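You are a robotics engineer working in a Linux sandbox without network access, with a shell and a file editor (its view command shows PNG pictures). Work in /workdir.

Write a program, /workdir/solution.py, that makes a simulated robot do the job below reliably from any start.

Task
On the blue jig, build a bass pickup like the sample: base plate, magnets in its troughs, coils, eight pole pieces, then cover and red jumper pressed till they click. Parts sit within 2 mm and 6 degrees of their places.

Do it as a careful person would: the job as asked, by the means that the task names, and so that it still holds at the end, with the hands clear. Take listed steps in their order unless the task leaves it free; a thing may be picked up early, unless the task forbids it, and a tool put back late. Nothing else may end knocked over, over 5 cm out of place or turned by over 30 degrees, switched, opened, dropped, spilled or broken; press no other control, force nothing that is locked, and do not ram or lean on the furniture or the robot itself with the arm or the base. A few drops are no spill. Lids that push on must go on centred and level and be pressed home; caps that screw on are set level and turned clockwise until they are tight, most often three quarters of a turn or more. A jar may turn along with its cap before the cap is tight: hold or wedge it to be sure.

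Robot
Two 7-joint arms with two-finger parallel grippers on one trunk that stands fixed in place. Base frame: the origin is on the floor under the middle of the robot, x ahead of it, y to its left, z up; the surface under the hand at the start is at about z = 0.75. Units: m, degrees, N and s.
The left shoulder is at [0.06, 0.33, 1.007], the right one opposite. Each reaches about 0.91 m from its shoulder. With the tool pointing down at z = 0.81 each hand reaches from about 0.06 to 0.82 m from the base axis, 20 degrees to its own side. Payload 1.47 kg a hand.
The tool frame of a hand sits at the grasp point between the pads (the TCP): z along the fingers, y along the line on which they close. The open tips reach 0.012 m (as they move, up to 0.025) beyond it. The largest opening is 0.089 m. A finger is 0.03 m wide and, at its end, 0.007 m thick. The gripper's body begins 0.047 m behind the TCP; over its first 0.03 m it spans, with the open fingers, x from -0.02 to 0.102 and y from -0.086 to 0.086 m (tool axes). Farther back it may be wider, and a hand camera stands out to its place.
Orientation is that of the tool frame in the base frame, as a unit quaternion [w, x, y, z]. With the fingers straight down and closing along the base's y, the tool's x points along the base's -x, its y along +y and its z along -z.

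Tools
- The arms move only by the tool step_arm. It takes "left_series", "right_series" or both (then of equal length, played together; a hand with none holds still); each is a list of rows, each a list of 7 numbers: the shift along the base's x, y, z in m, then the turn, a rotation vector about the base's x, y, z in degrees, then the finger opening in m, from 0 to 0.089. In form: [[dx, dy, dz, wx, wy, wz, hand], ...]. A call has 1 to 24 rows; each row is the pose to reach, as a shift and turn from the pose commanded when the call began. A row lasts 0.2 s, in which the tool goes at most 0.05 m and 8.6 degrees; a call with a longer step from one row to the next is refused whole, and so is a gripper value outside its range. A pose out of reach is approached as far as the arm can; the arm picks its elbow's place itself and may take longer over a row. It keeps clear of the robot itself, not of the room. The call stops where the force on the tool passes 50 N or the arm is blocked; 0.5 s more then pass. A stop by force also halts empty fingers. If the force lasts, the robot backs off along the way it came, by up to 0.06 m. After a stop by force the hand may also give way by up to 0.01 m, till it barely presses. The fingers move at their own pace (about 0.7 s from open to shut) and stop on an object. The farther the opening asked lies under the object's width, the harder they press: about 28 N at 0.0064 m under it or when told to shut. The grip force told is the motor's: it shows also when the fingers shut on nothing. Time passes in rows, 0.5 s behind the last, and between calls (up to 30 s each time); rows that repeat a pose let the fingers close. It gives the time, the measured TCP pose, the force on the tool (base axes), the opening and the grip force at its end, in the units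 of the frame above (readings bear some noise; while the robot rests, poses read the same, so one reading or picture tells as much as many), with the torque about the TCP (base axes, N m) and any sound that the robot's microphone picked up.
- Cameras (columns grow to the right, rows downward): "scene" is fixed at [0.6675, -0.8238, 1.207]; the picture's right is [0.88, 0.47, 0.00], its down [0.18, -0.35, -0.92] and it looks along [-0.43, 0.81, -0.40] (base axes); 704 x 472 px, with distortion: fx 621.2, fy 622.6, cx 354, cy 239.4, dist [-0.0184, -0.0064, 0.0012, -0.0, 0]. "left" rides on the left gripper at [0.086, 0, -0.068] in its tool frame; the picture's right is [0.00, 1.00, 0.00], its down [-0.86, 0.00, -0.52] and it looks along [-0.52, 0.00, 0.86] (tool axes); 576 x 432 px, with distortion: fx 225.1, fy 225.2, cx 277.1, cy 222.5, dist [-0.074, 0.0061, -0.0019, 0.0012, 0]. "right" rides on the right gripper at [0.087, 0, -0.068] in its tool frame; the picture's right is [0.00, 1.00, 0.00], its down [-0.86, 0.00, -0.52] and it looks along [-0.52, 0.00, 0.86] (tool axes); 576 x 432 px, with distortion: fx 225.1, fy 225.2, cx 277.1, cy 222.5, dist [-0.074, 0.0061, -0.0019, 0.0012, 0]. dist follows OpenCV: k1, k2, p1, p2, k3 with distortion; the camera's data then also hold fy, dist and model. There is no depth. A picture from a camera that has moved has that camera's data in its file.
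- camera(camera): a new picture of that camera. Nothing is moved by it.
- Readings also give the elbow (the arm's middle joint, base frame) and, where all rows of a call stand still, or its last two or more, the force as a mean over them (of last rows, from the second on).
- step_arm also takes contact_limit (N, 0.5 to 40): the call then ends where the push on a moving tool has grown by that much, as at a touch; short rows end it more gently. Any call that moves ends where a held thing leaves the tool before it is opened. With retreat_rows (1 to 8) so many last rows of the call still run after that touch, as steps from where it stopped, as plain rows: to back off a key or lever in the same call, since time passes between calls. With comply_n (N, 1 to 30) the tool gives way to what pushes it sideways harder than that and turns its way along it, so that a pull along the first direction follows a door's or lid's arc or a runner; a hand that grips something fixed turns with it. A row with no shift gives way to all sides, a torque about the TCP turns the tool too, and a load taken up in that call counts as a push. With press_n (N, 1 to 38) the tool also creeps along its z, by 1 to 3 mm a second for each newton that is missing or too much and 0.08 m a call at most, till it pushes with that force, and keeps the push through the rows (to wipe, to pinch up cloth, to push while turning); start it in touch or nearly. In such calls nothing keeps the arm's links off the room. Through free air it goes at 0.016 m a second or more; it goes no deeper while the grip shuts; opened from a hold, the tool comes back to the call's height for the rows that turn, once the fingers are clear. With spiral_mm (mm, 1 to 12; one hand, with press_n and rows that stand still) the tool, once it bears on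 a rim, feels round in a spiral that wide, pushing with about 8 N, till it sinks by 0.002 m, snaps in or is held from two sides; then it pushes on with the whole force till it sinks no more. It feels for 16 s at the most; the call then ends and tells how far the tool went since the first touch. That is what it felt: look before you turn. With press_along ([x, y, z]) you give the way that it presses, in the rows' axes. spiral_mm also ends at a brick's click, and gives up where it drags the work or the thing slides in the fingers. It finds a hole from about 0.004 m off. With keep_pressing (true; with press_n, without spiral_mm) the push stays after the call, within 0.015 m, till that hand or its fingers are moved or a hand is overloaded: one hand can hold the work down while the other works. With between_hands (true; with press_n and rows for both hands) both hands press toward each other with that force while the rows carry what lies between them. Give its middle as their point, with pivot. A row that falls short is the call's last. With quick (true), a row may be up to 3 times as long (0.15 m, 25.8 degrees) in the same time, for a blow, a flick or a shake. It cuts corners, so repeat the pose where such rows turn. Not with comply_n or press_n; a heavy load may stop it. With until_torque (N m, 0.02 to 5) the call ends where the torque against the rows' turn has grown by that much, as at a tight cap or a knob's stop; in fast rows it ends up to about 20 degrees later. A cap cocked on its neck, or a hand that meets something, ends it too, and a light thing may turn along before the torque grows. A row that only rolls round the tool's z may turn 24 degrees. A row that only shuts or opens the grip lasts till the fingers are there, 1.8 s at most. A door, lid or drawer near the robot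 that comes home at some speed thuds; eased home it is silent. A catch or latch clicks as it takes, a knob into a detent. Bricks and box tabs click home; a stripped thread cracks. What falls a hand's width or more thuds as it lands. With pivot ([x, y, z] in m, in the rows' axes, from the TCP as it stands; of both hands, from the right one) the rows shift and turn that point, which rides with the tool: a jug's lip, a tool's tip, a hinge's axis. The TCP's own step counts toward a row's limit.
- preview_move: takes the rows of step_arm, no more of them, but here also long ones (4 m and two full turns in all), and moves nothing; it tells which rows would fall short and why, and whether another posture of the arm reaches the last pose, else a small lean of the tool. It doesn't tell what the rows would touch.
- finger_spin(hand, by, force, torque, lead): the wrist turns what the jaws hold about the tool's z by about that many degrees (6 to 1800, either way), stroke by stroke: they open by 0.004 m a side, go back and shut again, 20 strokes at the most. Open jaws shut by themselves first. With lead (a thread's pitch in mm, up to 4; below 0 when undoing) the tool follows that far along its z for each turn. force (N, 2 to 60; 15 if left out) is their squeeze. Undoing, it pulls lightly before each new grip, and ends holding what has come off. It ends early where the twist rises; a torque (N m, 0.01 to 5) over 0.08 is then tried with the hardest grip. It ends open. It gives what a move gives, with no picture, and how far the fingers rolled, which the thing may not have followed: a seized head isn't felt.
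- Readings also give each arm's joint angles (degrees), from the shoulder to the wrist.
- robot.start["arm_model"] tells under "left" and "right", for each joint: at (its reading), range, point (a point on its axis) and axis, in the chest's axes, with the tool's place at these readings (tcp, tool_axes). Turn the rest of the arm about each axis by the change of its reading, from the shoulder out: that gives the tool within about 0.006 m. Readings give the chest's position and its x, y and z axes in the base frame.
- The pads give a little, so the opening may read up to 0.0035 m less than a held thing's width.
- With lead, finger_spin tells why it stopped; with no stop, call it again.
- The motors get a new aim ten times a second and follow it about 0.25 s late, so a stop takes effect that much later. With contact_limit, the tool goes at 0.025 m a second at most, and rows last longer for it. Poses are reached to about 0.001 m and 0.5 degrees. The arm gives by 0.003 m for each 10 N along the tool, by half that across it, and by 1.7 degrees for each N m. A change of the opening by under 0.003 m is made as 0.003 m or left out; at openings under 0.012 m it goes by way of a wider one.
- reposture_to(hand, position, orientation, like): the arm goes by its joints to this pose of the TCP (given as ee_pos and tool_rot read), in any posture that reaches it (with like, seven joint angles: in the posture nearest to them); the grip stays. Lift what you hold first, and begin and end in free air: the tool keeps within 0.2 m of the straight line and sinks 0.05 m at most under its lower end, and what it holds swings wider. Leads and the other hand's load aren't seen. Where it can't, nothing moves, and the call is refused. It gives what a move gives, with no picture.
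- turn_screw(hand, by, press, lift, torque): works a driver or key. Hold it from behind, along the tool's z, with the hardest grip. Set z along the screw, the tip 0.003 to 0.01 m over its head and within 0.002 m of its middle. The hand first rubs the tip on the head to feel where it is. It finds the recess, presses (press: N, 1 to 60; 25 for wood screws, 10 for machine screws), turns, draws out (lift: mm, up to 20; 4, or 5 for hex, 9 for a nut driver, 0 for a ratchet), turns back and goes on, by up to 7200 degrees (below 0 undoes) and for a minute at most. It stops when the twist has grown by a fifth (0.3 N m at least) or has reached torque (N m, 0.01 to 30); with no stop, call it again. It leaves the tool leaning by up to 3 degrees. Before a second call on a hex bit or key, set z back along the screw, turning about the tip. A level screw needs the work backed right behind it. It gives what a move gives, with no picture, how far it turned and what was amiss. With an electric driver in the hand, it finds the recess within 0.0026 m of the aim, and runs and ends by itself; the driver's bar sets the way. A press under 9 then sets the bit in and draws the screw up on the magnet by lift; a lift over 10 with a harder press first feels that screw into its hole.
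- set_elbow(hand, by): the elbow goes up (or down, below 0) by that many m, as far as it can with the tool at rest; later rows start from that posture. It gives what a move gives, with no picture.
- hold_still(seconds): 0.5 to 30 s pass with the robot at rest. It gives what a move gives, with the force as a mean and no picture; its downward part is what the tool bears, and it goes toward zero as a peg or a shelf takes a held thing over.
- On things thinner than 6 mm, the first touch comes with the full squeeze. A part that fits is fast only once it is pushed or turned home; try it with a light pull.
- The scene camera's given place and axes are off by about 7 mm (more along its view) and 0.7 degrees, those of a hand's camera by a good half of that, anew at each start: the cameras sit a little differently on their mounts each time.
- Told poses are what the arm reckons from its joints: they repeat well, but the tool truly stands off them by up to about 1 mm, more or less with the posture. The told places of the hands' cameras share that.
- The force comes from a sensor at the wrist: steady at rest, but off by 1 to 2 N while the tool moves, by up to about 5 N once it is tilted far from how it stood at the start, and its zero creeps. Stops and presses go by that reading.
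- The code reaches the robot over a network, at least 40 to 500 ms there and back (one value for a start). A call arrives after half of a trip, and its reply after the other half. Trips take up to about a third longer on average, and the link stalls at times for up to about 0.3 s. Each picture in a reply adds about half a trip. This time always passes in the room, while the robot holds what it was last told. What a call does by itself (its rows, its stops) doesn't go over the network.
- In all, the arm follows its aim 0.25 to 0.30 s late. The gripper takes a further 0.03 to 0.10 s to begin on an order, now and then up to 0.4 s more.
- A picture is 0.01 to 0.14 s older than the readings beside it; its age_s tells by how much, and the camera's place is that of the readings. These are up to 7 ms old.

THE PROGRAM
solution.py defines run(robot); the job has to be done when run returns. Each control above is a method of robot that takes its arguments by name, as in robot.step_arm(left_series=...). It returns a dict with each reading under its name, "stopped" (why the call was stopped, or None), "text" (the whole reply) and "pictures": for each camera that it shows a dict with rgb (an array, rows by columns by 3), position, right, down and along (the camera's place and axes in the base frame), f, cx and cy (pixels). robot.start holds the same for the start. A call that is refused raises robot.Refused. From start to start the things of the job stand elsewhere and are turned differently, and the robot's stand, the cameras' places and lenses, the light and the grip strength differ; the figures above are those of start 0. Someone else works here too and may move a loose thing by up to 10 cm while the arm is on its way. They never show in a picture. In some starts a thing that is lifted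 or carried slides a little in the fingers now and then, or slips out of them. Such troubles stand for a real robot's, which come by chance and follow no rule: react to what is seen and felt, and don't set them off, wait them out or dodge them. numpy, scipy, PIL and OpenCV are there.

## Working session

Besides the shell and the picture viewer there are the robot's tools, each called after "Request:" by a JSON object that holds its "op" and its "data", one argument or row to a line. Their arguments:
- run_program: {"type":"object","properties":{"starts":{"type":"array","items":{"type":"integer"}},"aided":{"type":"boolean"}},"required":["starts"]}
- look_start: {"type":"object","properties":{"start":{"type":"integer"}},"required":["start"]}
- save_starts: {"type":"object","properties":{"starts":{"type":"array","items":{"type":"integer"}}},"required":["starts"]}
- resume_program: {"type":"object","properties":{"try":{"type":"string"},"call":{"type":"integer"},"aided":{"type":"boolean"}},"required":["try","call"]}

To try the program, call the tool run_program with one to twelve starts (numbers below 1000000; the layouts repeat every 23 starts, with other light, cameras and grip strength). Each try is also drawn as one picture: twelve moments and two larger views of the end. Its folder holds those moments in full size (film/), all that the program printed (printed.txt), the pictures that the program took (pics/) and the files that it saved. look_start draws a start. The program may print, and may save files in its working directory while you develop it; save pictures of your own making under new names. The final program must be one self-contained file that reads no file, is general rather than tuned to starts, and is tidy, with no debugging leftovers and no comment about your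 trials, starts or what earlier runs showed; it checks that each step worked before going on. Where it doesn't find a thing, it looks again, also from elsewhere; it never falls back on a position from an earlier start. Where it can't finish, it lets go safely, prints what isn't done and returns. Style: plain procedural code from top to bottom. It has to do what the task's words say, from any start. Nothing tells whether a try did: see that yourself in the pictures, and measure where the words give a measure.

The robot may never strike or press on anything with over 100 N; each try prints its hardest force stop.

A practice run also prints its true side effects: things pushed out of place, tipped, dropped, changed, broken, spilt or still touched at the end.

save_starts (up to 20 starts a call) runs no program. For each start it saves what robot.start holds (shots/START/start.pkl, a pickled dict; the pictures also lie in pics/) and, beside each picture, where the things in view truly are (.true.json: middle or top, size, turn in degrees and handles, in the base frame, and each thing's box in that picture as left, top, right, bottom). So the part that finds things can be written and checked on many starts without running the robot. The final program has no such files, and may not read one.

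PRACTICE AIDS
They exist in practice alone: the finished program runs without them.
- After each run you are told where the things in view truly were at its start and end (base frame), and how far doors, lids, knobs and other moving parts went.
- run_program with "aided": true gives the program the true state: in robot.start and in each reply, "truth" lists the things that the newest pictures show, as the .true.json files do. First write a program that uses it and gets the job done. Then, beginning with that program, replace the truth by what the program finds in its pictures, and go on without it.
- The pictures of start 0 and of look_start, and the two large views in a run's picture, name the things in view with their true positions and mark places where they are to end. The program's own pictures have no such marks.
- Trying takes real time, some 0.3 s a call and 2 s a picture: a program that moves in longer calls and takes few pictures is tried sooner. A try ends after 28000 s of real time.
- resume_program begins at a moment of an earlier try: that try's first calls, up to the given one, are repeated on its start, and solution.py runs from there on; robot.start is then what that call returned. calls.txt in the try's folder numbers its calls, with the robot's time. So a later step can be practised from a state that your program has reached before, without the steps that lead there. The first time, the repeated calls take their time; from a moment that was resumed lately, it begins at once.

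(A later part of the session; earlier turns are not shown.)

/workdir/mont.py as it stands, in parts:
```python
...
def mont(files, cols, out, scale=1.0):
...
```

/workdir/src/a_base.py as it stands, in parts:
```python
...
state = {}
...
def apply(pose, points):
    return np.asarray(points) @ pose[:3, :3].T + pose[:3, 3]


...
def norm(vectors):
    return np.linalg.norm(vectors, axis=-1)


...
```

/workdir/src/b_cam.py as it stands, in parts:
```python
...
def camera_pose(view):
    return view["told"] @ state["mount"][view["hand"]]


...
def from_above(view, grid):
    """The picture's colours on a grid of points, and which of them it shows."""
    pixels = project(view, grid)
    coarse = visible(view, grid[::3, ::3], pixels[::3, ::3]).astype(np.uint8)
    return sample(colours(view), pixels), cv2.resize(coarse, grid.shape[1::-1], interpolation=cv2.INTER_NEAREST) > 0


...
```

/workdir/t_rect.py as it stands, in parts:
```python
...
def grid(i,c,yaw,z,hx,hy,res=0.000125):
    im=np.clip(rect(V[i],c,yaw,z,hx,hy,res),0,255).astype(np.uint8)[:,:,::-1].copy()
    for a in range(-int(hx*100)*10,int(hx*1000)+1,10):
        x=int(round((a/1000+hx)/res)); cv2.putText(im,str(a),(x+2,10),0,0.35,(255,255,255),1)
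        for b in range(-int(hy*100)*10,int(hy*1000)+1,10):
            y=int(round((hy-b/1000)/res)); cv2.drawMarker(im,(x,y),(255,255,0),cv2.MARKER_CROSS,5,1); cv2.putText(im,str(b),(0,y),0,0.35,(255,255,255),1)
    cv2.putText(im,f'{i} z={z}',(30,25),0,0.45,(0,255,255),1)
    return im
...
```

```bash
cd /workdir && cat src/b_cam.py src/d_jig.py t_survey.py dev.py mont.py
```

```text
# ---------------------------------------------------------------- pictures

def take_view(hand):
    picture = state["robot"].camera(camera=hand)["pictures"][hand]
    return make_view(hand, picture, measured(hand), finger_gap(hand))


def make_view(hand, picture, tool, gap):
    told = frame(*picture["position"])
    told[:3, :3] = Rotation.from_matrix(np.array([picture[k] for k in ("right", "down", "along")]).T).as_matrix()
    return {"hand": hand, "rgb": picture["rgb"], "told": told, "tool": tool, "gap": gap,
            "focus": np.array([picture["f"], picture["fy"]]), "centre": np.array([picture["cx"], picture["cy"]]),
            "dist": picture["dist"], "blockers": hand_boxes(tool, gap)}


def camera_pose(view):
    return view["told"] @ state["mount"][view["hand"]]


def colours(view):
    return view["rgb"].astype(np.float32) * state["gain"][view["hand"]]


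def project(view, points, camera=None):
    local = apply(inverse(camera_pose(view) if camera is None else camera), points)
    depth = np.maximum(local[..., 2], MM)
    x, y = np.clip(local[..., 0] / depth, -3, 3), np.clip(local[..., 1] / depth, -3, 3)
    k1, k2, p1, p2 = view["dist"][:4]
    square = x * x + y * y
    radial = 1 + square * (k1 + k2 * square)
    bent = np.stack([x * radial + 2 * p1 * x * y + p2 * (square + 2 * x * x),
                     y * radial + 2 * p2 * x * y + p1 * (square + 2 * y * y)], -1)
    return bent * view["focus"] + view["centre"]


def sample(image, pixels):
    pixels = pixels.astype(np.float32)
    return cv2.remap(image, pixels[..., 0], pixels[..., 1], cv2.INTER_LINEAR, borderMode=cv2.BORDER_REPLICATE)


def hand_boxes(tool, gap):
    """Boxes (pose, half sizes) round the fingers and their links."""
    tip, boxes = tip_length(gap), []
    for side in (-1, 1):
        boxes.append((tool @ frame(0, side * (gap / 2 + 0.005), tip - 0.029), np.array([0.017, 0.006, 0.031])))
        boxes.append((tool @ frame(0, side * (gap / 2 + 0.01), tip - 0.046), np.array([0.02, 0.011, 0.026])))
        boxes.append((tool @ frame(0, side * (gap / 4 + 0.043), tip - 0.075), np.array([0.022, 0.043 - gap / 4, 0.027])))
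    return boxes


def visible(view, points, pixels, blockers=()):
    """Which points lie in the picture with no box between them and the camera."""
    seen = (pixels.min(-1) > 3) & (pixels[..., 0] < view["rgb"].shape[1] - 4) & (pixels[..., 1] < 395)
    eye = camera_pose(view)[:3, 3]
    for pose, half in [*view["blockers"], *blockers]:
        origin = apply(inverse(pose), eye)
        way = (points - eye) @ pose[:3, :3] + 1e-12
        one, other = (-half - origin) / way, (half - origin) / way
        enter, leave = np.minimum(one, other).max(-1), np.maximum(one, other).min(-1)
        seen &= ~((enter < leave) & (enter < 1) & (leave > 0))
    return seen


def plan_grid(centre, half, cell, height):
    """Points of a level square; rows run along y, columns along x."""
    steps = np.arange(-half, half + cell / 2, cell)
    x, y = np.meshgrid(centre[0] + steps, centre[1] + steps)
    return np.stack([x, y, np.full_like(x, height)], -1)


def from_above(view, grid):
    """The picture's colours on a grid of points, and which of them it shows."""
    pixels = project(view, grid)
    coarse = visible(view, grid[::3, ::3], pixels[::3, ::3]).astype(np.uint8)
    return sample(colours(view), pixels), cv2.resize(coarse, grid.shape[1::-1], interpolation=cv2.INTER_NEAREST) > 0


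def patches(mask, grid):
    """Pose, length, width and filled share of the smallest rectangle round each patch."""
    cell, found = grid[0, 1, 0] - grid[0, 0, 0], []
    for contour in cv2.findContours(mask.astype(np.uint8), cv2.RETR_EXTERNAL, cv2.CHAIN_APPROX_SIMPLE)[0]:
        (column, row), (length, width), yaw = cv2.minAreaRect(contour)
        if width > length:
            length, width, yaw = width, length, yaw + 90
        if width >= 2:
            pose = frame(*(grid[0, 0] + [column * cell, row * cell, 0]), yaw=yaw)
            found.append((pose, (length + 1) * cell, (width + 1) * cell, cv2.contourArea(contour) / (length * width)))
    return found


# ---------------------------------------------------------------- fitting a part's edges to pictures
# An outline has one row per edge point: its place, the edge's direction, the way out of the part,
# the side from which it can be seen, and the mix of red, green and blue that falls on the way out.

def edge(start, end, outward, facing, mix):
    start, end = np.array(start) * MM, np.array(end) * MM
    count = max(3, int(norm(end - start) / 0.002))
    points = start + (end - start) * ((np.arange(count) + 1) / (count + 1))[:, None]
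    return np.hstack([points, np.tile(np.r_[unit(end - start), outward, facing, mix], (count, 1))])


def ring(x, y, z, radius, mix, count=14):
    angles = (np.arange(count) + 0.5) * 2 * np.pi / count
    out = np.stack([np.cos(angles), np.sin(angles), 0 * angles], -1)
    return np.hstack([([x, y, z] + radius * out) * MM, np.cross(UP, out), out, np.tile(np.r_[UP, mix], (count, 1))])


def rectangle(half_length, half_width, top, mix, foot=None):
    """The rim of a top face; with `foot`, a side that faces the camera ends at that height instead."""
    corners = np.array([[1, -1, 0], [1, 1, 0], [-1, 1, 0], [-1, -1, 0], [1, -1, 0]]) * [half_length, half_width, 0]
    rows = []
    for start, end in zip(corners, corners[1:]):
        out = unit(start + end)
        rows.append(edge(start + top * UP, end + top * UP, out, UP if foot is None else -out, mix))
        if foot is not None:
            rows.append(edge(start + foot * UP, end + foot * UP, out, out, mix))
    return np.vstack(rows)


def find_edges(view, image, outline, pose, window, blockers):
    """For each visible outline point, the strongest fall of colour across it within `window` pixels."""
    points = apply(pose, outline[:, :3])
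    pixels = project(view, points)
    facing = np.sum(outline[:, 9:12] @ pose[:3, :3].T * (camera_pose(view)[:3, 3] - points), -1) > 0
    keep = facing & visible(view, points, pixels, blockers)
    outline, pixels = outline[keep], pixels[keep]
    if not len(outline):
        return None
    along, out = (project(view, apply(pose, outline[:, :3] + 1e-4 * outline[:, k:k + 3])) - pixels for k in (3, 6))
    along = unit(along)
    across = along[:, ::-1] * [1, -1]
    across *= np.sign(np.sum(across * out, -1) + 1e-12)[:, None]
    offsets = np.arange(-window - 1.5, window + 1.6, 0.5)
    lines = pixels[:, None] + offsets[None, :, None] * across[:, None]
    profile = sum(sample(image, lines + k * along[:, None]) for k in (-1, 0, 1)) / 3
    profile = np.einsum("nkc,nc->nk", profile, outline[:, 12:15])
    fall = profile[:, :-4] - profile[:, 4:]
    offsets = offsets[2:-2]
    best = 1 + np.argmax((fall * (1 - 0.4 * (offsets / (window + 0.5)) ** 2))[:, 1:-1], 1)
    before, peak, after = (fall[np.arange(len(best)), best + k] for k in (-1, 0, 1))
    shift = offsets[best] + np.clip(0.25 * (after - before) / np.maximum(2 * peak - before - after, 1e-3), -0.5, 0.5)
    return outline[:, :3], pixels + shift[:, None] * across, across, np.clip((peak - 5) / 15, 0, 1)


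def fit(outline, views, pose, leeway, windows=(6, 3, 2, 2), blockers=(), mount=False):
    """Moves a pose, and with `mount` the camera on its hand too, until the outline lies on the edges.

    `leeway` is the expected error of the six freedoms (mm and degrees, in the part's axes).
    Returns the pose, the share of visible points that lie on an edge, and their number.
    """
    hand, images = views[0]["hand"], [colours(view) for view in views]
    leeway = np.r_[leeway, [4, 4, 4, 0.6, 0.6, 0.6] if mount else []]
    spread = leeway * np.resize(np.repeat([MM, np.pi / 180], 3), len(leeway))
    start, start_mount, step = pose, state["mount"][hand], np.zeros(len(spread))

    def misses(step, edges):
        offset = start_mount @ nudge(step[6:] * spread[6:]) if mount else None
        return np.concatenate([
            np.sum((project(view, apply(start @ nudge(step * spread), points),
                            view["told"] @ offset if mount else None) - found) * across, -1)
            for view, points, found, across, _ in edges])

    for window in windows:
        edges = [(view, *found) for view, image in zip(views, images)
                 if (found := find_edges(view, image, outline, pose, window, blockers))]
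        if not edges:
            return start, 0.0, 0
        strength = np.concatenate([found[4] for found in edges])
        miss = misses(step, edges)
        slopes = np.stack([(misses(step + 0.01 * axis, edges) - miss) / 0.01 for axis in np.eye(len(step))], -1)
        change = np.zeros(len(step))
        for scale in (window, window / 2, window / 4, window / 4):
            weight = strength / (1 + ((miss + slopes @ change) / scale) ** 2) ** 2
            normal = slopes.T * weight @ slopes + np.eye(len(step))
            change = -np.linalg.solve(normal, slopes.T * weight @ miss + step)
        step, miss = step + change, miss + slopes @ change
        pose = start @ nudge(step * spread)
        if mount:
            state["mount"][hand] = start_mount @ nudge(step[6:] * spread[6:])
    return pose, float(np.mean((np.abs(miss) < 1.0) & (strength > 0.4))), len(miss)


# ---------------------------------------------------------------- the jig, and calibrating on it

BLUE = np.array([-0.7, 0.0, 0.7])
JIG_TOP = 15 * MM
JIG_OUTLINE = rectangle(80, 40, 15, BLUE, foot=0)
WOOD_COLOUR = np.array([130.0, 80.0, 62.0])


def jig_in(view):
    grid = plan_grid(camera_pose(view)[:3, 3], 0.6, 0.003, TABLE + JIG_TOP / 2)
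    image, seen = from_above(view, grid)
    blue = seen & (image[..., 2] > 1.25 * image[..., 0] + 8) & (image[..., 2] > image[..., 1])
    found = []
    for pose, length, width, fill in patches(blue, grid):
        if 0.12 < length < 0.2 and 0.06 < width < 0.115 and fill > 0.6:
            found.append(fit(JIG_OUTLINE, [view], shifted(pose, -UP * JIG_TOP / 2), (8, 8, 2, 0.3, 0.3, 5)))
    return [(share * count, pose) for pose, share, count in found if share > 0.5]


def find_jig():
    """Looks down from high up. The jig's x axis is made to point to the robot's right."""
    for forward, outward in ((0.42, -0.06), (0.62, -0.06), (0.42, 0.2), (0.3, -0.06)):
        found = []
        for hand in HANDS:
            point = state["shoulder"][hand] + [forward, outward if hand == "left" else -outward, 0.04]
            unfold(hand, hand_frame(point, 0, 28))
            found += jig_in(take_view(hand))
        if found:
            jig = max(found, key=lambda entry: entry[0])[1]
            yaw = heading(jig[:3, 0])
            return frame(*jig[:2, 3], TABLE, yaw if np.sin(np.radians(yaw)) < 0 else yaw + 180)
    return None


def calibrate(hand, jig):
    """Finds how the camera sits on its hand, from a touch of the jig and views all round it."""
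    top = apply(jig, [0, 0, JIG_TOP])
    over = pointing_at(hand, top, 0.07, spare=0.02)
    views = []
    for roll, along in ((-135, 0), (-45, 0), (-45, 0.06), (45, -0.06), (45, 0), (135, 0)):
        travel(hand, drawn_in(hand, shifted(over @ frame(yaw=roll), jig[:3, 0] * along)), OPEN)
        views.append(take_view(hand))
    ring_points = apply(jig, [[[x, y, 0] for x in np.linspace(-0.16, 0.16, 40)] for y in (-0.09, -0.06, 0.06, 0.09)])
    wood = np.vstack([sample(view["rgb"], pixels)[visible(view, ring_points, pixels)]
                      for view in views for pixels in [project(view, ring_points)]]).astype(float)
    state["gain"][hand] = (WOOD_COLOUR / np.median(wood[wood[:, 0] > 1.25 * wood[:, 1]], 0)).astype(np.float32)
    height = TABLE
    touch = pointing_at(hand, top, 0.02, spare=0.015)
    if reachable(hand, touch):
        drop = max((touch[2, :3] @ [x, 0, tip_length(0.02)]) * -1 for x in (-0.015, 0.015))
        touch[2, 3] = top[2] + drop
        travel(hand, shifted(touch, UP * 0.006), 0.02)
        if move(hand, shifted(touch, -UP * 0.006), step=0.001, rest=0, contact_limit=3):
            height = measured(hand)[2, 3] - drop - JIG_TOP - 0.0004
    jig = frame(*jig[:2, 3], height, heading(jig[:3, 0]))
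    return fit(JIG_OUTLINE, views, jig, (8, 8, 0.02, 0.01, 0.01, 3), (16, 10, 6, 3, 2, 2), mount=True)


def survey_spots(jig, alongs, acrosses):
    views = []
    spots = [apply(jig, [along, across, 0]) for k, along in enumerate(alongs) for across in acrosses[::1 - 2 * (k % 2)]]
    for hand in sorted(HANDS, key=lambda hand: hand != state["busy"]):
        for spot in spots:
            if nearer_hand(spot) == hand:
                travel(hand, pointing_at(hand, spot, 0.14), OPEN)
                views.append(take_view(hand))
    return views


def begin(robot):
    start = robot.start
    state.update(robot=robot, reading=start, heard="", busy=None)
    state["shoulder"] = {hand: np.add(start["chest position"], start["arm_model"][hand]["point"][0]) for hand in HANDS}
    state["aim"] = {hand: measured(hand) for hand in HANDS}
    state["gap"] = {hand: OPEN for hand in HANDS}
    state["mount"] = {hand: np.eye(4) for hand in HANDS}
    state["gain"] = {hand: np.ones(3, np.float32) for hand in HANDS}


def run(robot):
    begin(robot)
    jig = find_jig()
    park("left"); park("right")
    state["jig0"] = jig; state["jig"] = {}
    for hand in HANDS:
        state["jig"][hand], share, n = calibrate(hand, jig)
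        m = state["mount"][hand]
        print(hand, (state["jig"][hand][:3, 3] * 1000).round(1), round(heading(state["jig"][hand][:3, 0]), 2), round(share, 2), n, (m[:3, 3] * 1000).round(1), turn_between(np.eye(4), m).round(2), state["gain"][hand].round(2))
    survey_spots(jig, np.arange(-0.49, 0.4, 0.14)[::-1], (-0.08, 0.1))


import pickle, time, traceback
LOG = {"views": [], "truth": []}
_take_view, _run = take_view, run
def take_view(hand):
    reply = state["robot"].camera(camera=hand)
    view = make_view(hand, reply["pictures"][hand], measured(hand), finger_gap(hand))
    view["n"] = len(LOG["views"]); view["time"] = state["reading"]["time"]; view["tag"] = traceback.extract_stack()[-2].name
    LOG["views"].append(view); LOG["truth"].append(reply.get("truth"))
    return view
def run(robot):
    t0 = time.time(); c0 = time.process_time()
    try:
        _run(robot)
    except Exception:
        print(traceback.format_exc())
    LOG["state"] = {k: v for k, v in state.items() if k not in ("robot", "reading", "heard")}
    pickle.dump(LOG, open("log.pkl", "wb"))
    print("real", round(time.time() - t0), "cpu", round(time.process_time() - c0), "views", len(LOG["views"]))
import sys, cv2, numpy as np
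def mont(files, cols, out, scale=1.0):
    ims=[cv2.imread(f) if isinstance(f,str) else f for f in files]
    ims=[cv2.resize(i,None,fx=scale,fy=scale,interpolation=cv2.INTER_CUBIC if scale>1 else cv2.INTER_AREA) for i in ims]
    h=max(i.shape[0] for i in ims); w=max(i.shape[1] for i in ims)
    rows=(len(ims)+cols-1)//cols
    M=np.zeros((rows*h,cols*w,3),np.uint8)
    for k,i in enumerate(ims):
        M[k//cols*h:k//cols*h+i.shape[0],k%cols*w:k%cols*w+i.shape[1]]=i
    cv2.imwrite(out,M)
if __name__=='__main__':
    mont(sys.argv[4:],int(sys.argv[2]),sys.argv[1],float(sys.argv[3]))
```

Request:
{"op": "run_program", "data": {
  "starts": [13,14,15,16,17,18,19,20,21,22],
  "aided": true
}}

```text
start 13: the program ran to its end; ended at 125 s after 68 calls; force stops 0; side effects: none; picture: runs/011_start13/film.png
truly, at the start (base frame, m): base plate middle [0.883, 0.236, 0.763], turned 157.0 degrees; magnet bar middle [0.762, 0.161, 0.764], turned -138.0 degrees; wound coil middle [0.695, 0.11, 0.756], turned -57.0 degrees; magnet bar middle [0.728, 0.195, 0.764], turned -133.0 degrees; wound coil middle [0.83, 0.285, 0.756], turned -179.0 degrees; pole piece middle [0.826, -0.029, 0.759], turned -83.0 degrees; pole piece middle [0.594, 0.08, 0.759], turned 51.0 degrees; pole piece middle [0.516, -0.172, 0.759], turned 52.0 degrees; pole piece middle [0.427, -0.173, 0.759], turned 131.0 degrees; pole piece middle [0.554, -0.028, 0.759], turned -79.0 degrees; pole piece middle [0.595, 0.016, 0.759], turned 61.0 degrees; pole piece middle [0.61, 0.124, 0.759], turned -19.0 degrees; pole piece middle [0.628, -0.01, 0.759], turned 110.0 degrees; pickup cover middle [0.599, -0.196, 0.759], turned -148.0 degrees; red jumper middle [0.638, 0.05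, 0.756], turned 26.0 degrees; pole rack middle [0.481, -0.099, 0.754], turned -135.0 degrees
truly, at the end (base frame, m): base plate middle [0.883, 0.236, 0.763], turned 157.0 degrees; magnet bar middle [0.762, 0.161, 0.764], turned -138.0 degrees; wound coil middle [0.695, 0.11, 0.756], turned -57.0 degrees; magnet bar middle [0.728, 0.195, 0.764], turned -133.0 degrees; wound coil middle [0.83, 0.285, 0.756], turned -179.0 degrees; pole piece middle [0.826, -0.029, 0.759], turned -83.0 degrees; pole piece middle [0.594, 0.08, 0.759], turned 51.0 degrees; pole piece middle [0.516, -0.172, 0.759], turned 52.0 degrees; pole piece middle [0.427, -0.173, 0.759], turned 131.0 degrees; pole piece middle [0.554, -0.028, 0.759], turned -79.0 degrees; pole piece middle [0.595, 0.016, 0.759], turned 61.0 degrees; pole piece middle [0.61, 0.124, 0.759], turned -19.0 degrees; pole piece middle [0.628, -0.01, 0.759], turned 110.0 degrees; pickup cover middle [0.599, -0.196, 0.759], turned -148.0 degrees; red jumper middle [0.638, 0.05, 0.756], turned 26.0 degrees; rusty stripped screw middle [1.08, 0.149, 0.753], turned -6.0 degrees
left [686.6 -42.4 750.2] -134.73 0.83 1403 [0.6 1.  9.8] [-0.3   0.2  -0.38] [1.16 1.16 1.24]
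right [685.7 -44.1 750.4] -134.92 0.9 1377 [-2.5 -2.1  1.8] [-0.63  0.2  -0.16] [1.33 1.36 1.48]
real 150 cpu 1 views 28

start 14: the program ran to its end; ended at 121 s after 68 calls; force stops 0; side effects: none; picture: runs/011_start14/film.png
truly, at the start (base frame, m): base plate middle [0.798, 0.212, 0.764], turned 45.0 degrees; magnet bar middle [0.71, 0.201, 0.764], turned -131.0 degrees; wound coil middle [0.912, 0.316, 0.756], turned -113.0 degrees; magnet bar middle [0.672, 0.23, 0.764], turned -126.0 degrees; wound coil middle [0.746, 0.313, 0.756], turned -128.0 degrees; pole piece middle [0.371, 0.025, 0.759], turned -61.0 degrees; pole piece middle [0.514, 0.102, 0.759], turned 135.0 degrees; pole piece middle [0.317, -0.088, 0.759], turned -86.0 degrees; pole piece middle [0.379, -0.076, 0.759], turned -50.0 degrees; pole piece middle [0.496, -0.035, 0.759], turned 11.0 degrees; pole piece middle [0.687, -0.008, 0.759], turned -148.0 degrees; pole piece middle [0.534, 0.123, 0.759], turned -87.0 degrees; pole piece middle [0.565, 0.157, 0.759], turned 110.0 degrees; pickup cover middle [0.545, -0.053, 0.759], turned -136.0 degrees; red jumper middle [0.56, -0.127, 0.756], turned 23.0 degrees; pole rack middle [0.445, 0.007, 0.754], turned -135.0 degrees
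truly, at the end (base frame, m): base plate middle [0.798, 0.212, 0.764], turned 45.0 degrees; magnet bar middle [0.71, 0.201, 0.764], turned -131.0 degrees; wound coil middle [0.912, 0.316, 0.756], turned -113.0 degrees; magnet bar middle [0.672, 0.23, 0.764], turned -126.0 degrees; wound coil middle [0.746, 0.313, 0.756], turned -128.0 degrees; pole piece middle [0.371, 0.025, 0.759], turned -61.0 degrees; pole piece middle [0.514, 0.102, 0.759], turned 135.0 degrees; pole piece middle [0.317, -0.088, 0.759], turned -86.0 degrees; pole piece middle [0.379, -0.076, 0.759], turned -50.0 degrees; pole piece middle [0.496, -0.035, 0.759], turned 11.0 degrees; pole piece middle [0.687, -0.008, 0.759], turned -148.0 degrees; pole piece middle [0.534, 0.123, 0.759], turned -87.0 degrees; pole piece middle [0.565, 0.157, 0.759], turned 110.0 degrees; pickup cover middle [0.545, -0.053, 0.759], turned -136.0 degrees; red jumper middle [0.56, -0.127, 0.756], turned 23.0 degrees; rusty stripped screw middle [1.045, 0.255, 0.753], turned -6.0 degrees
left [651.1  63.6 749.9] -135.13 0.85 1399 [0.6 0.6 0.1] [ 0.15 -0.24 -0.49] [1.25 1.27 1.48]
right [649.3  64.9 750.3] -134.7 0.97 1365 [-2.1  5.8 -2.5] [ 0.03  0.33 -0.27] [1.2  1.21 1.44]
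real 152 cpu 1 views 28

start 15: the program ran to its end; ended at 138 s after 68 calls; force stops 0; side effects: none; picture: runs/011_start15/film.png
truly, at the start (base frame, m): base plate middle [0.88, 0.191, 0.764], turned 60.0 degrees; magnet bar middle [0.743, 0.128, 0.764], turned -154.0 degrees; wound coil middle [0.912, 0.249, 0.756], turned -174.0 degrees; magnet bar middle [0.72, 0.17, 0.764], turned -149.0 degrees; wound coil middle [0.758, 0.261, 0.756], turned -18.0 degrees; pole piece middle [0.496, 0.022, 0.759], turned -88.0 degrees; pole piece middle [0.576, -0.159, 0.759], turned -44.0 degrees; pole piece middle [0.604, 0.048, 0.759], turned 66.0 degrees; pole piece middle [0.413, -0.001, 0.759], turned -172.0 degrees; pole piece middle [0.326, -0.23, 0.759], turned 131.0 degrees; pole piece middle [0.323, -0.171, 0.759], turned -81.0 degrees; pole piece middle [0.597, 0.118, 0.759], turned -39.0 degrees; pole piece middle [0.502, 0.086, 0.759], turned -80.0 degrees; pickup cover middle [0.477, -0.161, 0.759], turned 47.0 degrees; red jumper middle [0.633, -0.223, 0.756], turned -93.0 degrees; pole rack middle [0.41, -0.099, 0.754], turned -135.0 degrees
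truly, at the end (base frame, m): base plate middle [0.88, 0.191, 0.764], turned 60.0 degrees; magnet bar middle [0.743, 0.128, 0.764], turned -154.0 degrees; wound coil middle [0.912, 0.249, 0.756], turned -174.0 degrees; magnet bar middle [0.72, 0.17, 0.764], turned -149.0 degrees; wound coil middle [0.758, 0.261, 0.756], turned -18.0 degrees; pole piece middle [0.496, 0.022, 0.759], turned -88.0 degrees; pole piece middle [0.576, -0.159, 0.759], turned -44.0 degrees; pole piece middle [0.604, 0.048, 0.759], turned 66.0 degrees; pole piece middle [0.413, -0.001, 0.759], turned -172.0 degrees; pole piece middle [0.326, -0.23, 0.759], turned 131.0 degrees; pole piece middle [0.323, -0.171, 0.759], turned -81.0 degrees; pole piece middle [0.597, 0.118, 0.759], turned -39.0 degrees; pole piece middle [0.502, 0.086, 0.759], turned -80.0 degrees; pickup cover middle [0.477, -0.161, 0.759], turned 47.0 degrees; red jumper middle [0.633, -0.223, 0.756], turned -93.0 degrees; rusty stripped screw middle [1.009, 0.149, 0.753], turned -6.0 degrees
left [614.8 -43.7 750.5] -135.09 0.73 1411 [ 4.2  1.  -1. ] [ 0.16 -0.28 -0.14] [1.16 1.14 1.19]
right [615.6 -41.  750.7] -135.0 0.82 1360 [ 2.8 -0.1  6.1] [-0.14  0.02 -0.74] [1.19 1.18 1.27]
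real 161 cpu 1 views 28

start 16: the program ran to its end; ended at 117 s after 68 calls; force stops 0; side effects: none; picture: runs/011_start16/film.png
truly, at the start (base frame, m): base plate middle [0.764, 0.271, 0.763], turned -29.0 degrees; magnet bar middle [0.733, 0.132, 0.764], turned -148.0 degrees; wound coil middle [0.865, 0.15, 0.756], turned 19.0 degrees; magnet bar middle [0.705, 0.171, 0.764], turned -143.0 degrees; wound coil middle [0.814, 0.235, 0.756], turned -130.0 degrees; pole piece middle [0.652, -0.093, 0.759], turned 130.0 degrees; pole piece middle [0.484, -0.139, 0.759], turned 79.0 degrees; pole piece middle [0.395, -0.037, 0.755], turned -131.0 degrees; pole piece middle [0.499, 0.044, 0.759], turned 59.0 degrees; pole piece middle [0.3, -0.123, 0.759], turned 128.0 degrees; pole piece middle [0.54, 0.056, 0.759], turned 163.0 degrees; pole piece middle [0.622, -0.132, 0.759], turned 69.0 degrees; pole piece middle [0.351, -0.174, 0.759], turned -18.0 degrees; pickup cover middle [0.525, -0.203, 0.759], turned -143.0 degrees; red jumper middle [0.581, 0.047, 0.756], turned -3.0 degrees; mounted sample middle [0.403, -0.276, 0.767], turned -135.0 degrees
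truly, at the end (base frame, m): base plate middle [0.764, 0.271, 0.763], turned -29.0 degrees; magnet bar middle [0.733, 0.132, 0.764], turned -148.0 degrees; wound coil middle [0.865, 0.15, 0.756], turned 19.0 degrees; magnet bar middle [0.705, 0.171, 0.764], turned -143.0 degrees; wound coil middle [0.814, 0.235, 0.756], turned -130.0 degrees; pole piece middle [0.652, -0.093, 0.759], turned 130.0 degrees; pole piece middle [0.484, -0.139, 0.759], turned 79.0 degrees; pole piece middle [0.395, -0.037, 0.755], turned -131.0 degrees; pole piece middle [0.499, 0.044, 0.759], turned 59.0 degrees; pole piece middle [0.3, -0.123, 0.759], turned 128.0 degrees; pole piece middle [0.54, 0.056, 0.759], turned 163.0 degrees; pole piece middle [0.622, -0.132, 0.759], turned 69.0 degrees; pole piece middle [0.351, -0.174, 0.759], turned -18.0 degrees; pickup cover middle [0.525, -0.203, 0.759], turned -143.0 degrees; red jumper middle [0.581, 0.047, 0.756], turned -3.0 degrees; rusty stripped screw middle [1.009, 0.149, 0.753], turned -6.0 degrees
left [614.4 -41.8 749.9] -135.6 0.8 1405 [-2.9 -1.5  5.8] [ 0.09 -0.47  0.87] [1.02 1.05 1.15]
right [616.6 -42.5 750.4] -135.19 0.83 1350 [-0.7  1.4 -1.7] [-0.2   0.08  0.24] [1.02 1.13 1.29]
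real 151 cpu 1 views 28

start 17: the program ran to its end; ended at 134 s after 68 calls; force stops 0; side effects: none; picture: runs/011_start17/film.png
truly, at the start (base frame, m): base plate middle [0.862, 0.191, 0.763], turned -122.0 degrees; magnet bar middle [0.719, 0.084, 0.764], turned -145.0 degrees; wound coil middle [0.791, 0.278, 0.756], turned -116.0 degrees; magnet bar middle [0.689, 0.122, 0.764], turned -140.0 degrees; wound coil middle [0.808, 0.167, 0.756], turned -102.0 degrees; pole piece middle [0.556, -0.071, 0.759], turned -13.0 degrees; pole piece middle [0.712, -0.268, 0.759], turned -41.0 degrees; pole piece middle [0.619, 0.008, 0.759], turned 81.0 degrees; pole piece middle [0.541, 0.045, 0.759], turned -129.0 degrees; pole piece middle [0.613, 0.088, 0.759], turned 78.0 degrees; pole piece middle [0.35, -0.173, 0.759], turned -21.0 degrees; pole piece middle [0.336, -0.22, 0.759], turned 33.0 degrees; pole piece middle [0.433, -0.054, 0.759], turned -173.0 degrees; pickup cover middle [0.556, -0.217, 0.759], turned -120.0 degrees; red jumper middle [0.586, -0.017, 0.756], turned 141.0 degrees; pole rack middle [0.446, -0.134, 0.754], turned -135.0 degrees
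truly, at the end (base frame, m): base plate middle [0.862, 0.191, 0.763], turned -122.0 degrees; magnet bar middle [0.719, 0.084, 0.764], turned -145.0 degrees; wound coil middle [0.791, 0.278, 0.756], turned -116.0 degrees; magnet bar middle [0.689, 0.122, 0.764], turned -140.0 degrees; wound coil middle [0.808, 0.167, 0.756], turned -102.0 degrees; pole piece middle [0.556, -0.071, 0.759], turned -13.0 degrees; pole piece middle [0.712, -0.268, 0.759], turned -41.0 degrees; pole piece middle [0.619, 0.008, 0.759], turned 81.0 degrees; pole piece middle [0.541, 0.045, 0.759], turned -129.0 degrees; pole piece middle [0.613, 0.088, 0.759], turned 78.0 degrees; pole piece middle [0.35, -0.173, 0.759], turned -21.0 degrees; pole piece middle [0.336, -0.22, 0.759], turned 33.0 degrees; pole piece middle [0.433, -0.054, 0.759], turned -173.0 degrees; pickup cover middle [0.556, -0.217, 0.759], turned -120.0 degrees; red jumper middle [0.586, -0.017, 0.756], turned 141.0 degrees; guitar pick middle [1.099, 0.154, 0.752], turned -105.0 degrees
left [651.6 -78.5 750.9] -135.17 0.81 1415 [  5.5  -4.4 -10.3] [-0.51  0.38  0.45] [1.05 1.08 1.19]
right [648.7 -78.3 750.8] -135.32 0.82 1357 [-2.3  2.2 -2.1] [ 0.    0.03 -0.16] [1.09 1.1  1.17]
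real 155 cpu 1 views 28

start 18: the program ran to its end; ended at 143 s after 70 calls; force stops 0; side effects: none; picture: runs/011_start18/film.png
truly, at the start (base frame, m): base plate middle [0.636, 0.31, 0.756], turned 112.0 degrees; magnet bar middle [0.601, 0.021, 0.764], turned -105.0 degrees; wound coil middle [0.672, 0.17, 0.756], turned 165.0 degrees; magnet bar middle [0.554, 0.031, 0.764], turned -100.0 degrees; wound coil middle [0.55, 0.144, 0.756], turned 98.0 degrees; pole piece middle [0.795, -0.066, 0.759], turned -172.0 degrees; pole piece middle [0.592, -0.122, 0.759], turned -131.0 degrees; pole piece middle [0.535, -0.119, 0.759], turned -42.0 degrees; pole piece middle [0.745, -0.276, 0.759], turned -17.0 degrees; pole piece middle [0.578, -0.228, 0.759], turned -83.0 degrees; pole piece middle [0.524, -0.487, 0.759], turned -45.0 degrees; pole piece middle [0.497, -0.424, 0.759], turned 3.0 degrees; pole piece middle [0.736, -0.138, 0.759], turned 131.0 degrees; pickup cover middle [0.673, -0.321, 0.759], turned -80.0 degrees; red jumper middle [0.563, -0.46, 0.756], turned -53.0 degrees; pole rack middle [0.56, -0.33, 0.754], turned -90.0 degrees
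truly, at the end (base frame, m): base plate middle [0.636, 0.31, 0.756], turned 112.0 degrees; magnet bar middle [0.601, 0.021, 0.764], turned -105.0 degrees; wound coil middle [0.672, 0.17, 0.756], turned 165.0 degrees; magnet bar middle [0.554, 0.031, 0.764], turned -100.0 degrees; wound coil middle [0.55, 0.144, 0.756], turned 98.0 degrees; pole piece middle [0.795, -0.066, 0.759], turned -172.0 degrees; pole piece middle [0.592, -0.122, 0.759], turned -131.0 degrees; pole piece middle [0.535, -0.119, 0.759], turned -42.0 degrees; pole piece middle [0.745, -0.276, 0.759], turned -17.0 degrees; pole piece middle [0.578, -0.228, 0.759], turned -83.0 degrees; pole piece middle [0.524, -0.487, 0.759], turned -45.0 degrees; pole piece middle [0.497, -0.424, 0.759], turned 3.0 degrees; pole piece middle [0.736, -0.138, 0.759], turned 131.0 degrees; pickup cover middle [0.673, -0.321, 0.759], turned -80.0 degrees; red jumper middle [0.563, -0.46, 0.756], turned -53.0 degrees; guitar pick middle [0.819, 0.336, 0.752], turned -60.0 degrees
left [ 665.  -145.8  750. ] -90.02 0.92 1393 [-2.6 -1.2  1.6] [ 0.21  0.46 -0.46] [1.2  1.23 1.38]
right [ 664.5 -143.6  750.4] -90.01 0.9 1392 [ 0.5 -3.7 -3.8] [-0.29 -0.25 -0.29] [1.21 1.29 1.48]
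real 172 cpu 1 views 28

start 19: the program ran to its end; ended at 123 s after 68 calls; force stops 0; side effects: none; picture: runs/011_start19/film.png
truly, at the start (base frame, m): base plate middle [0.506, 0.045, 0.756], turned 46.0 degrees; magnet bar middle [0.712, 0.117, 0.764], turned -135.0 degrees; wound coil middle [0.895, 0.238, 0.756], turned 163.0 degrees; magnet bar middle [0.676, 0.149, 0.764], turned -130.0 degrees; wound coil middle [0.753, 0.247, 0.756], turned -179.0 degrees; pole piece middle [0.56, -0.003, 0.759], turned -149.0 degrees; pole piece middle [0.661, 0.08, 0.759], turned -117.0 degrees; pole piece middle [0.508, -0.026, 0.759], turned 147.0 degrees; pole piece middle [0.596, 0.09, 0.759], turned 109.0 degrees; pole piece middle [0.275, -0.146, 0.759], turned -128.0 degrees; pole piece middle [0.637, -0.215, 0.759], turned 104.0 degrees; pole piece middle [0.707, -0.184, 0.759], turned 44.0 degrees; pole piece middle [0.352, -0.071, 0.759], turned -51.0 degrees; pickup cover middle [0.496, -0.172, 0.759], turned -71.0 degrees; red jumper middle [0.567, -0.146, 0.756], turned 102.0 degrees; mounted sample middle [0.403, -0.276, 0.767], turned -135.0 degrees
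truly, at the end (base frame, m): base plate middle [0.506, 0.045, 0.756], turned 46.0 degrees; magnet bar middle [0.712, 0.117, 0.764], turned -135.0 degrees; wound coil middle [0.895, 0.238, 0.756], turned 163.0 degrees; magnet bar middle [0.676, 0.149, 0.764], turned -130.0 degrees; wound coil middle [0.753, 0.247, 0.756], turned -179.0 degrees; pole piece middle [0.56, -0.003, 0.759], turned -149.0 degrees; pole piece middle [0.508, -0.026, 0.759], turned 147.0 degrees; pole piece middle [0.275, -0.146, 0.759], turned -128.0 degrees; pole piece middle [0.637, -0.215, 0.759], turned 104.0 degrees; pole piece middle [0.707, -0.184, 0.759], turned 44.0 degrees; pole piece middle [0.352, -0.071, 0.759], turned -51.0 degrees; pickup cover middle [0.496, -0.172, 0.759], turned -71.0 degrees; red jumper middle [0.567, -0.146, 0.756], turned 102.0 degrees; rusty stripped screw middle [1.009, 0.149, 0.753], turned -6.0 degrees; guitar pick middle [1.064, 0.189, 0.752], turned -105.0 degrees; rusty stripped screw middle [1.026, 0.11, 0.753], turned -94.0 degrees
left [614.7 -41.8 750.5] -135.26 0.84 1392 [-0.8  3.2  4.9] [ 0.47 -0.2  -0.05] [1.07 1.08 1.24]
right [615.9 -44.1 750.3] -135.13 0.93 1349 [-2.4  4.4  4. ] [-0.05 -0.31 -0.3 ] [1.15 1.21 1.41]
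real 154 cpu 1 views 28

start 20: the program ran to its end; ended at 120 s after 69 calls; force stops 0; side effects: none; picture: runs/011_start20/film.png
truly, at the start (base frame, m): base plate middle [0.578, 0.312, 0.756], turned -37.0 degrees; magnet bar middle [0.579, 0.03, 0.764], turned -90.0 degrees; wound coil middle [0.7, 0.286, 0.756], turned -63.0 degrees; magnet bar middle [0.531, 0.027, 0.764], turned -85.0 degrees; wound coil middle [0.637, 0.137, 0.756], turned 153.0 degrees; pole piece middle [0.493, -0.355, 0.759], turned -44.0 degrees; pole piece middle [0.596, -0.224, 0.759], turned -62.0 degrees; pole piece middle [0.756, -0.252, 0.759], turned -109.0 degrees; pole piece middle [0.551, -0.232, 0.759], turned 116.0 degrees; pole piece middle [0.71, -0.326, 0.759], turned 12.0 degrees; pole piece middle [0.57, -0.164, 0.759], turned 66.0 degrees; pole piece middle [0.624, -0.318, 0.759], turned -121.0 degrees; pole piece middle [0.509, -0.223, 0.759], turned 53.0 degrees; pickup cover middle [0.544, -0.086, 0.759], turned 162.0 degrees; red jumper middle [0.721, 0.064, 0.756], turned 3.0 degrees; parts rest middle [0.589, 0.031, 0.756], turned -87.0 degrees
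truly, at the end (base frame, m): base plate middle [0.578, 0.312, 0.756], turned -37.0 degrees; magnet bar middle [0.579, 0.03, 0.764], turned -90.0 degrees; wound coil middle [0.7, 0.286, 0.756], turned -63.0 degrees; magnet bar middle [0.531, 0.027, 0.764], turned -85.0 degrees; wound coil middle [0.637, 0.137, 0.756], turned 153.0 degrees; pole piece middle [0.493, -0.355, 0.759], turned -44.0 degrees; pole piece middle [0.596, -0.224, 0.759], turned -62.0 degrees; pole piece middle [0.756, -0.252, 0.759], turned -109.0 degrees; pole piece middle [0.551, -0.232, 0.759], turned 116.0 degrees; pole piece middle [0.71, -0.326, 0.759], turned 12.0 degrees; pole piece middle [0.57, -0.164, 0.759], turned 66.0 degrees; pole piece middle [0.624, -0.318, 0.759], turned -121.0 degrees; pole piece middle [0.509, -0.223, 0.759], turned 53.0 degrees; pickup cover middle [0.544, -0.086, 0.759], turned 162.0 degrees; red jumper middle [0.721, 0.064, 0.756], turned 3.0 degrees; pick tray middle [0.82, 0.37, 0.759], turned -90.0 degrees
left [ 665.9 -145.2  750.3] -90.12 0.9 1351 [-2.9  0.1 -5.1] [-0.32 -0.3   0.61] [1.13 1.19 1.41]
right [ 664.1 -145.8  750.2] -89.66 0.89 1412 [ 3.2 -1.4 11.3] [ 0.37  0.44 -0.36] [1.24 1.27 1.44]
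real 145 cpu 1 views 28

start 21: the program ran to its end; ended at 129 s after 69 calls; force stops 0; side effects: none; picture: runs/011_start21/film.png
truly, at the start (base frame, m): base plate middle [0.7, 0.365, 0.763], turned -127.0 degrees; magnet bar middle [0.656, 0.061, 0.764], turned -90.0 degrees; wound coil middle [0.776, 0.372, 0.756], turned -55.0 degrees; magnet bar middle [0.608, 0.059, 0.764], turned -85.0 degrees; wound coil middle [0.607, 0.237, 0.756], turned -24.0 degrees; pole piece middle [0.792, -0.009, 0.759], turned 41.0 degrees; pole piece middle [0.708, -0.203, 0.759], turned 103.0 degrees; pole piece middle [0.788, -0.059, 0.759], turned 100.0 degrees; pole piece middle [0.59, -0.07, 0.759], turned -75.0 degrees; pole piece middle [0.55, -0.254, 0.759], turned -56.0 degrees; pole piece middle [0.6, -0.418, 0.759], turned 45.0 degrees; pole piece middle [0.598, -0.37, 0.759], turned 122.0 degrees; pole piece middle [0.624, -0.045, 0.759], turned 108.0 degrees; pickup cover middle [0.741, -0.275, 0.759], turned -163.0 degrees; red jumper middle [0.567, -0.182, 0.756], turned 164.0 degrees; pole rack middle [0.61, -0.28, 0.754], turned -90.0 degrees
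truly, at the end (base frame, m): base plate middle [0.7, 0.365, 0.763], turned -127.0 degrees; magnet bar middle [0.656, 0.061, 0.764], turned -90.0 degrees; wound coil middle [0.776, 0.372, 0.756], turned -55.0 degrees; magnet bar middle [0.608, 0.059, 0.764], turned -85.0 degrees; wound coil middle [0.607, 0.237, 0.756], turned -24.0 degrees; pole piece middle [0.792, -0.009, 0.759], turned 41.0 degrees; pole piece middle [0.708, -0.203, 0.759], turned 103.0 degrees; pole piece middle [0.788, -0.059, 0.759], turned 100.0 degrees; pole piece middle [0.59, -0.07, 0.759], turned -75.0 degrees; pole piece middle [0.55, -0.254, 0.759], turned -56.0 degrees; pole piece middle [0.6, -0.418, 0.759], turned 45.0 degrees; pole piece middle [0.598, -0.37, 0.759], turned 122.0 degrees; pole piece middle [0.624, -0.045, 0.759], turned 108.0 degrees; pickup cover middle [0.741, -0.275, 0.759], turned -163.0 degrees; red jumper middle [0.567, -0.182, 0.756], turned 164.0 degrees; guitar pick middle [0.869, 0.386, 0.752], turned -60.0 degrees
left [715.9 -95.7 750.4] -89.95 0.89 1361 [-2.6  3.2 -2. ] [ 0.14  0.14 -0.16] [1.03 1.07 1.22]
right [714.4 -94.7 751.5] -90.05 0.88 1406 [ 0.2 -1.8  3. ] [ 0.18 -0.37 -0.24] [1.08 1.1  1.24]
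real 157 cpu 1 views 28

start 22: the program ran to its end; ended at 117 s after 68 calls; force stops 0; side effects: none; picture: runs/011_start22/film.png
truly, at the start (base frame, m): base plate middle [0.928, 0.269, 0.756], turned 67.0 degrees; magnet bar middle [0.716, 0.179, 0.764], turned -134.0 degrees; wound coil middle [0.88, 0.166, 0.756], turned -147.0 degrees; magnet bar middle [0.68, 0.21, 0.764], turned -129.0 degrees; wound coil middle [0.794, 0.221, 0.756], turned -40.0 degrees; pole piece middle [0.572, 0.046, 0.759], turned -11.0 degrees; pole piece middle [0.539, -0.017, 0.759], turned 56.0 degrees; pole piece middle [0.671, -0.088, 0.759], turned -125.0 degrees; pole piece middle [0.331, -0.216, 0.759], turned -160.0 degrees; pole piece middle [0.67, -0.18, 0.759], turned -18.0 degrees; pole piece middle [0.518, 0.025, 0.759], turned 13.0 degrees; pole piece middle [0.722, -0.044, 0.759], turned 48.0 degrees; pole piece middle [0.507, -0.029, 0.759], turned 88.0 degrees; pickup cover middle [0.546, -0.133, 0.759], turned -138.0 degrees; red jumper middle [0.602, 0.155, 0.756], turned 115.0 degrees; mounted sample middle [0.438, -0.24, 0.767], turned -135.0 degrees
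truly, at the end (base frame, m): base plate middle [0.928, 0.269, 0.756], turned 67.0 degrees; magnet bar middle [0.716, 0.179, 0.764], turned -134.0 degrees; wound coil middle [0.88, 0.166, 0.756], turned -147.0 degrees; magnet bar middle [0.68, 0.21, 0.764], turned -129.0 degrees; wound coil middle [0.794, 0.221, 0.756], turned -40.0 degrees; pole piece middle [0.572, 0.046, 0.759], turned -11.0 degrees; pole piece middle [0.539, -0.017, 0.759], turned 56.0 degrees; pole piece middle [0.671, -0.088, 0.759], turned -125.0 degrees; pole piece middle [0.331, -0.216, 0.759], turned -160.0 degrees; pole piece middle [0.67, -0.18, 0.759], turned -18.0 degrees; pole piece middle [0.518, 0.025, 0.759], turned 13.0 degrees; pole piece middle [0.722, -0.044, 0.759], turned 48.0 degrees; pole piece middle [0.507, -0.029, 0.759], turned 88.0 degrees; pickup cover middle [0.546, -0.133, 0.759], turned -138.0 degrees; red jumper middle [0.602, 0.155, 0.756], turned 115.0 degrees; rusty stripped screw middle [1.045, 0.184, 0.753], turned -6.0 degrees
left [649.6  -6.8 749.3] -135.22 0.86 1411 [ 8.4 -0.2 -2.6] [ 0.03 -0.89  0.19] [1.27 1.21 1.29]
right [649.4  -6.9 750. ] -134.99 0.86 1374 [ -3.6   4.  -14.3] [-0.02  0.11 -0.29] [1.24 1.21 1.29]
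real 150 cpu 1 views 28
```

View /workdir/start0/pics/000_scene.png

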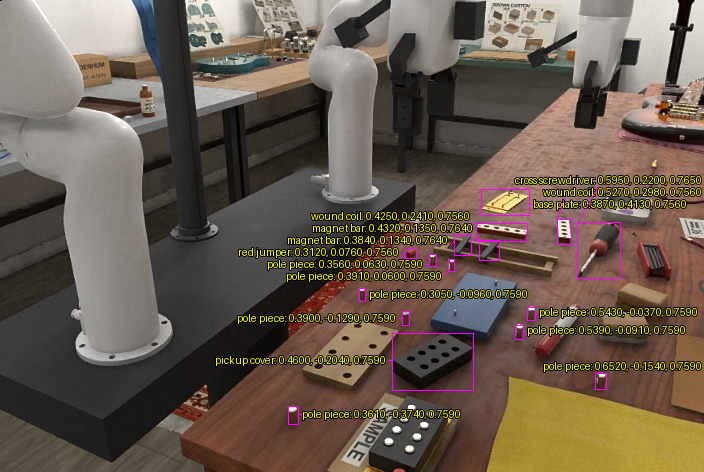

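```bash
cd /workdir && cat > lib.py <<'EOF'
"""dev helpers: exec the src parts into this module's globals"""
import glob, pickle, json, os, sys, time
PARTS = sorted(glob.glob('/workdir/src/*.py'))
for _p in PARTS:
    exec(compile(open(_p).read(), _p, 'exec'), globals())
from mont import mont
def survey_dir(k):
    for r in ('009','010','011'):
        d=f'/workdir/runs/{r}_start{k}'
        if os.path.exists(d+'/log.pkl'): return d
def load(d):
    if isinstance(d,int): d=survey_dir(d)
    L=pickle.load(open(d+'/log.pkl','rb'))
    state.clear(); state.update(L['state'])
    return L
def truths(L, last=True):
    """merge: list of dicts"""
    out=[]
    for T in (L['truth'][::-1] if last else L['truth']):
        for t in T or []:
            pass
    return out
def save(name,img):
    cv2.imwrite('/workdir/v/'+name+'.png', np.clip(img,0,255).astype(np.uint8)[...,::-1] if img.ndim==3 else np.clip(img,0,255).astype(np.uint8))
EOF
python3 -c "
from lib import *
L=load(13)
T=L['truth'][20]
print(type(T), len(T))
print(json.dumps(T)[:1500])
print(L['state'].keys())
import json
print(open('shots/13/pics/000_scene.true.json').read()[:600])
"; ls shots/13/pics
```

```text
<class 'list'> 16
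[{"name": "base plate", "centre": [0.883, 0.236, 0.763], "size": [0.13, 0.05, 0.012], "yaw": 157.0, "tilt": 8, "foot_top_z": [0.75, 0.776]}, {"name": "magnet bar", "centre": [0.762, 0.161, 0.764], "size": [0.076, 0.01, 0.005], "yaw": -138.0, "tilt": 0, "foot_top_z": [0.762, 0.767]}, {"name": "wound coil", "centre": [0.695, 0.11, 0.756], "size": [0.09, 0.021, 0.013], "yaw": -57.0, "tilt": 0, "foot_top_z": [0.75, 0.763]}, {"name": "magnet bar", "centre": [0.728, 0.195, 0.764], "size": [0.076, 0.01, 0.005], "yaw": -133.0, "tilt": 0, "foot_top_z": [0.762, 0.767]}, {"name": "wound coil", "centre": [0.83, 0.285, 0.756], "size": [0.09, 0.021, 0.013], "yaw": -179.0, "tilt": 0, "foot_top_z": [0.75, 0.763]}, {"name": "pole piece", "centre": [0.826, -0.029, 0.759], "size": [0.01, 0.01, 0.018], "yaw": -83.0, "tilt": 0, "foot_top_z": [0.75, 0.768]}, {"name": "pole piece", "centre": [0.594, 0.08, 0.759], "size": [0.01, 0.01, 0.018], "yaw": 51.0, "tilt": 0, "foot_top_z": [0.75, 0.768]}, {"name": "pole piece", "centre": [0.516, -0.172, 0.759], "size": [0.01, 0.01, 0.018], "yaw": 52.0, "tilt": 0, "foot_top_z": [0.75, 0.768]}, {"name": "pole piece", "centre": [0.427, -0.173, 0.759], "size": [0.01, 0.01, 0.018], "yaw": 131.0, "tilt": 0, "foot_top_z": [0.75, 0.768]}, {"name": "pole piece", "centre": [0.554, -0.028, 0.759], "size": [0.01, 0.01, 0.018], "yaw": -79.0, "tilt": 0, "foot_top_z": [0.75, 0.768]}, {"name": "pole piece", "centre": [0.595, 0.016, 0.759], "size": [0.01, 0.01, 0.018], "yaw":
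dict_keys(['busy', 'shoulder', 'aim', 'gap', 'mount', 'gain', 'jig0', 'jig'])
{"time_s": 0.0, "things": [{"name": "base plate", "centre": [0.883, 0.236, 0.763], "size": [0.13, 0.05, 0.012], "yaw": 157.0, "tilt": 8, "foot_top_z": [0.75, 0.776], "box": [516, 373, 577, 455]}, {"name": "magnet bar", "centre": [0.762, 0.161, 0.764], "size": [0.076, 0.01, 0.005], "yaw": -138.0, "tilt": 0, "foot_top_z": [0.762, 0.767], "box": [410, 349, 469, 373]}, {"name": "wound coil", "centre": [0.695, 0.11, 0.756], "size": [0.09, 0.021, 0.013], "yaw": -57.0, "tilt": 0, "foot_top_z": [0.75, 0.763], "box": [355, 328, 413, 366]}, {"name": "magnet bar", "centre": [0.728, 0.195, 0.764], "size":
000_left.json
000_left.png
000_left.true.json
000_right.json
000_right.png
000_right.true.json
000_scene.json
000_scene.png
000_scene.true.json
```

```bash
cd /workdir && cat >> lib.py <<'EOF'
def all_truth(L):
    """things over all pictures of a log, latest position wins for unique names"""
    out=[]
    for T in L['truth']:
        for t in T or []:
            same=[o for o in out if o['name']==t['name'] and np.linalg.norm(np.subtract(o['centre'],t['centre']))<0.004]
            if not same: out.append(t)
    return out
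def jig_grid(jig, a0,a1,b0,b1,cell,z):
    a,b=np.meshgrid(np.arange(a0,a1,cell),np.arange(b1,b0,-cell))
    return apply(jig,np.stack([a,b,np.full_like(a,z)],-1))
def mosaic(views, grid):
    best=np.full(grid.shape[:2],1e9); img=np.zeros(grid.shape,np.float32)
    for v in views:
        im,seen=from_above(v,grid)
        eye=camera_pose(v)[:3,3]
        d=norm(grid-eye); cost=d*d/(eye[2]-grid[...,2])
        ok=seen&(cost<best)
        img[ok]=im[ok]; best[ok]=cost[ok]
    return img,best
EOF
cat > t_mos.py <<'EOF'
from lib import *
ims=[]
for k in map(int,sys.argv[1:]):
    L=load(k)
    g=jig_grid(state['jig0'],-0.62,0.5,-0.28,0.28,0.001,0.008)
    img,best=mosaic(L['views'][2:],g)
    img=np.clip(img,0,255).astype(np.uint8)[...,::-1].copy()
    cv2.putText(img,str(k),(5,25),0,0.8,(0,255,0),2)
    ims.append(img)
mont(ims,1,'v/a.png',1)
EOF
python3 t_mos.py 13 16
```

```text
(no output)
```

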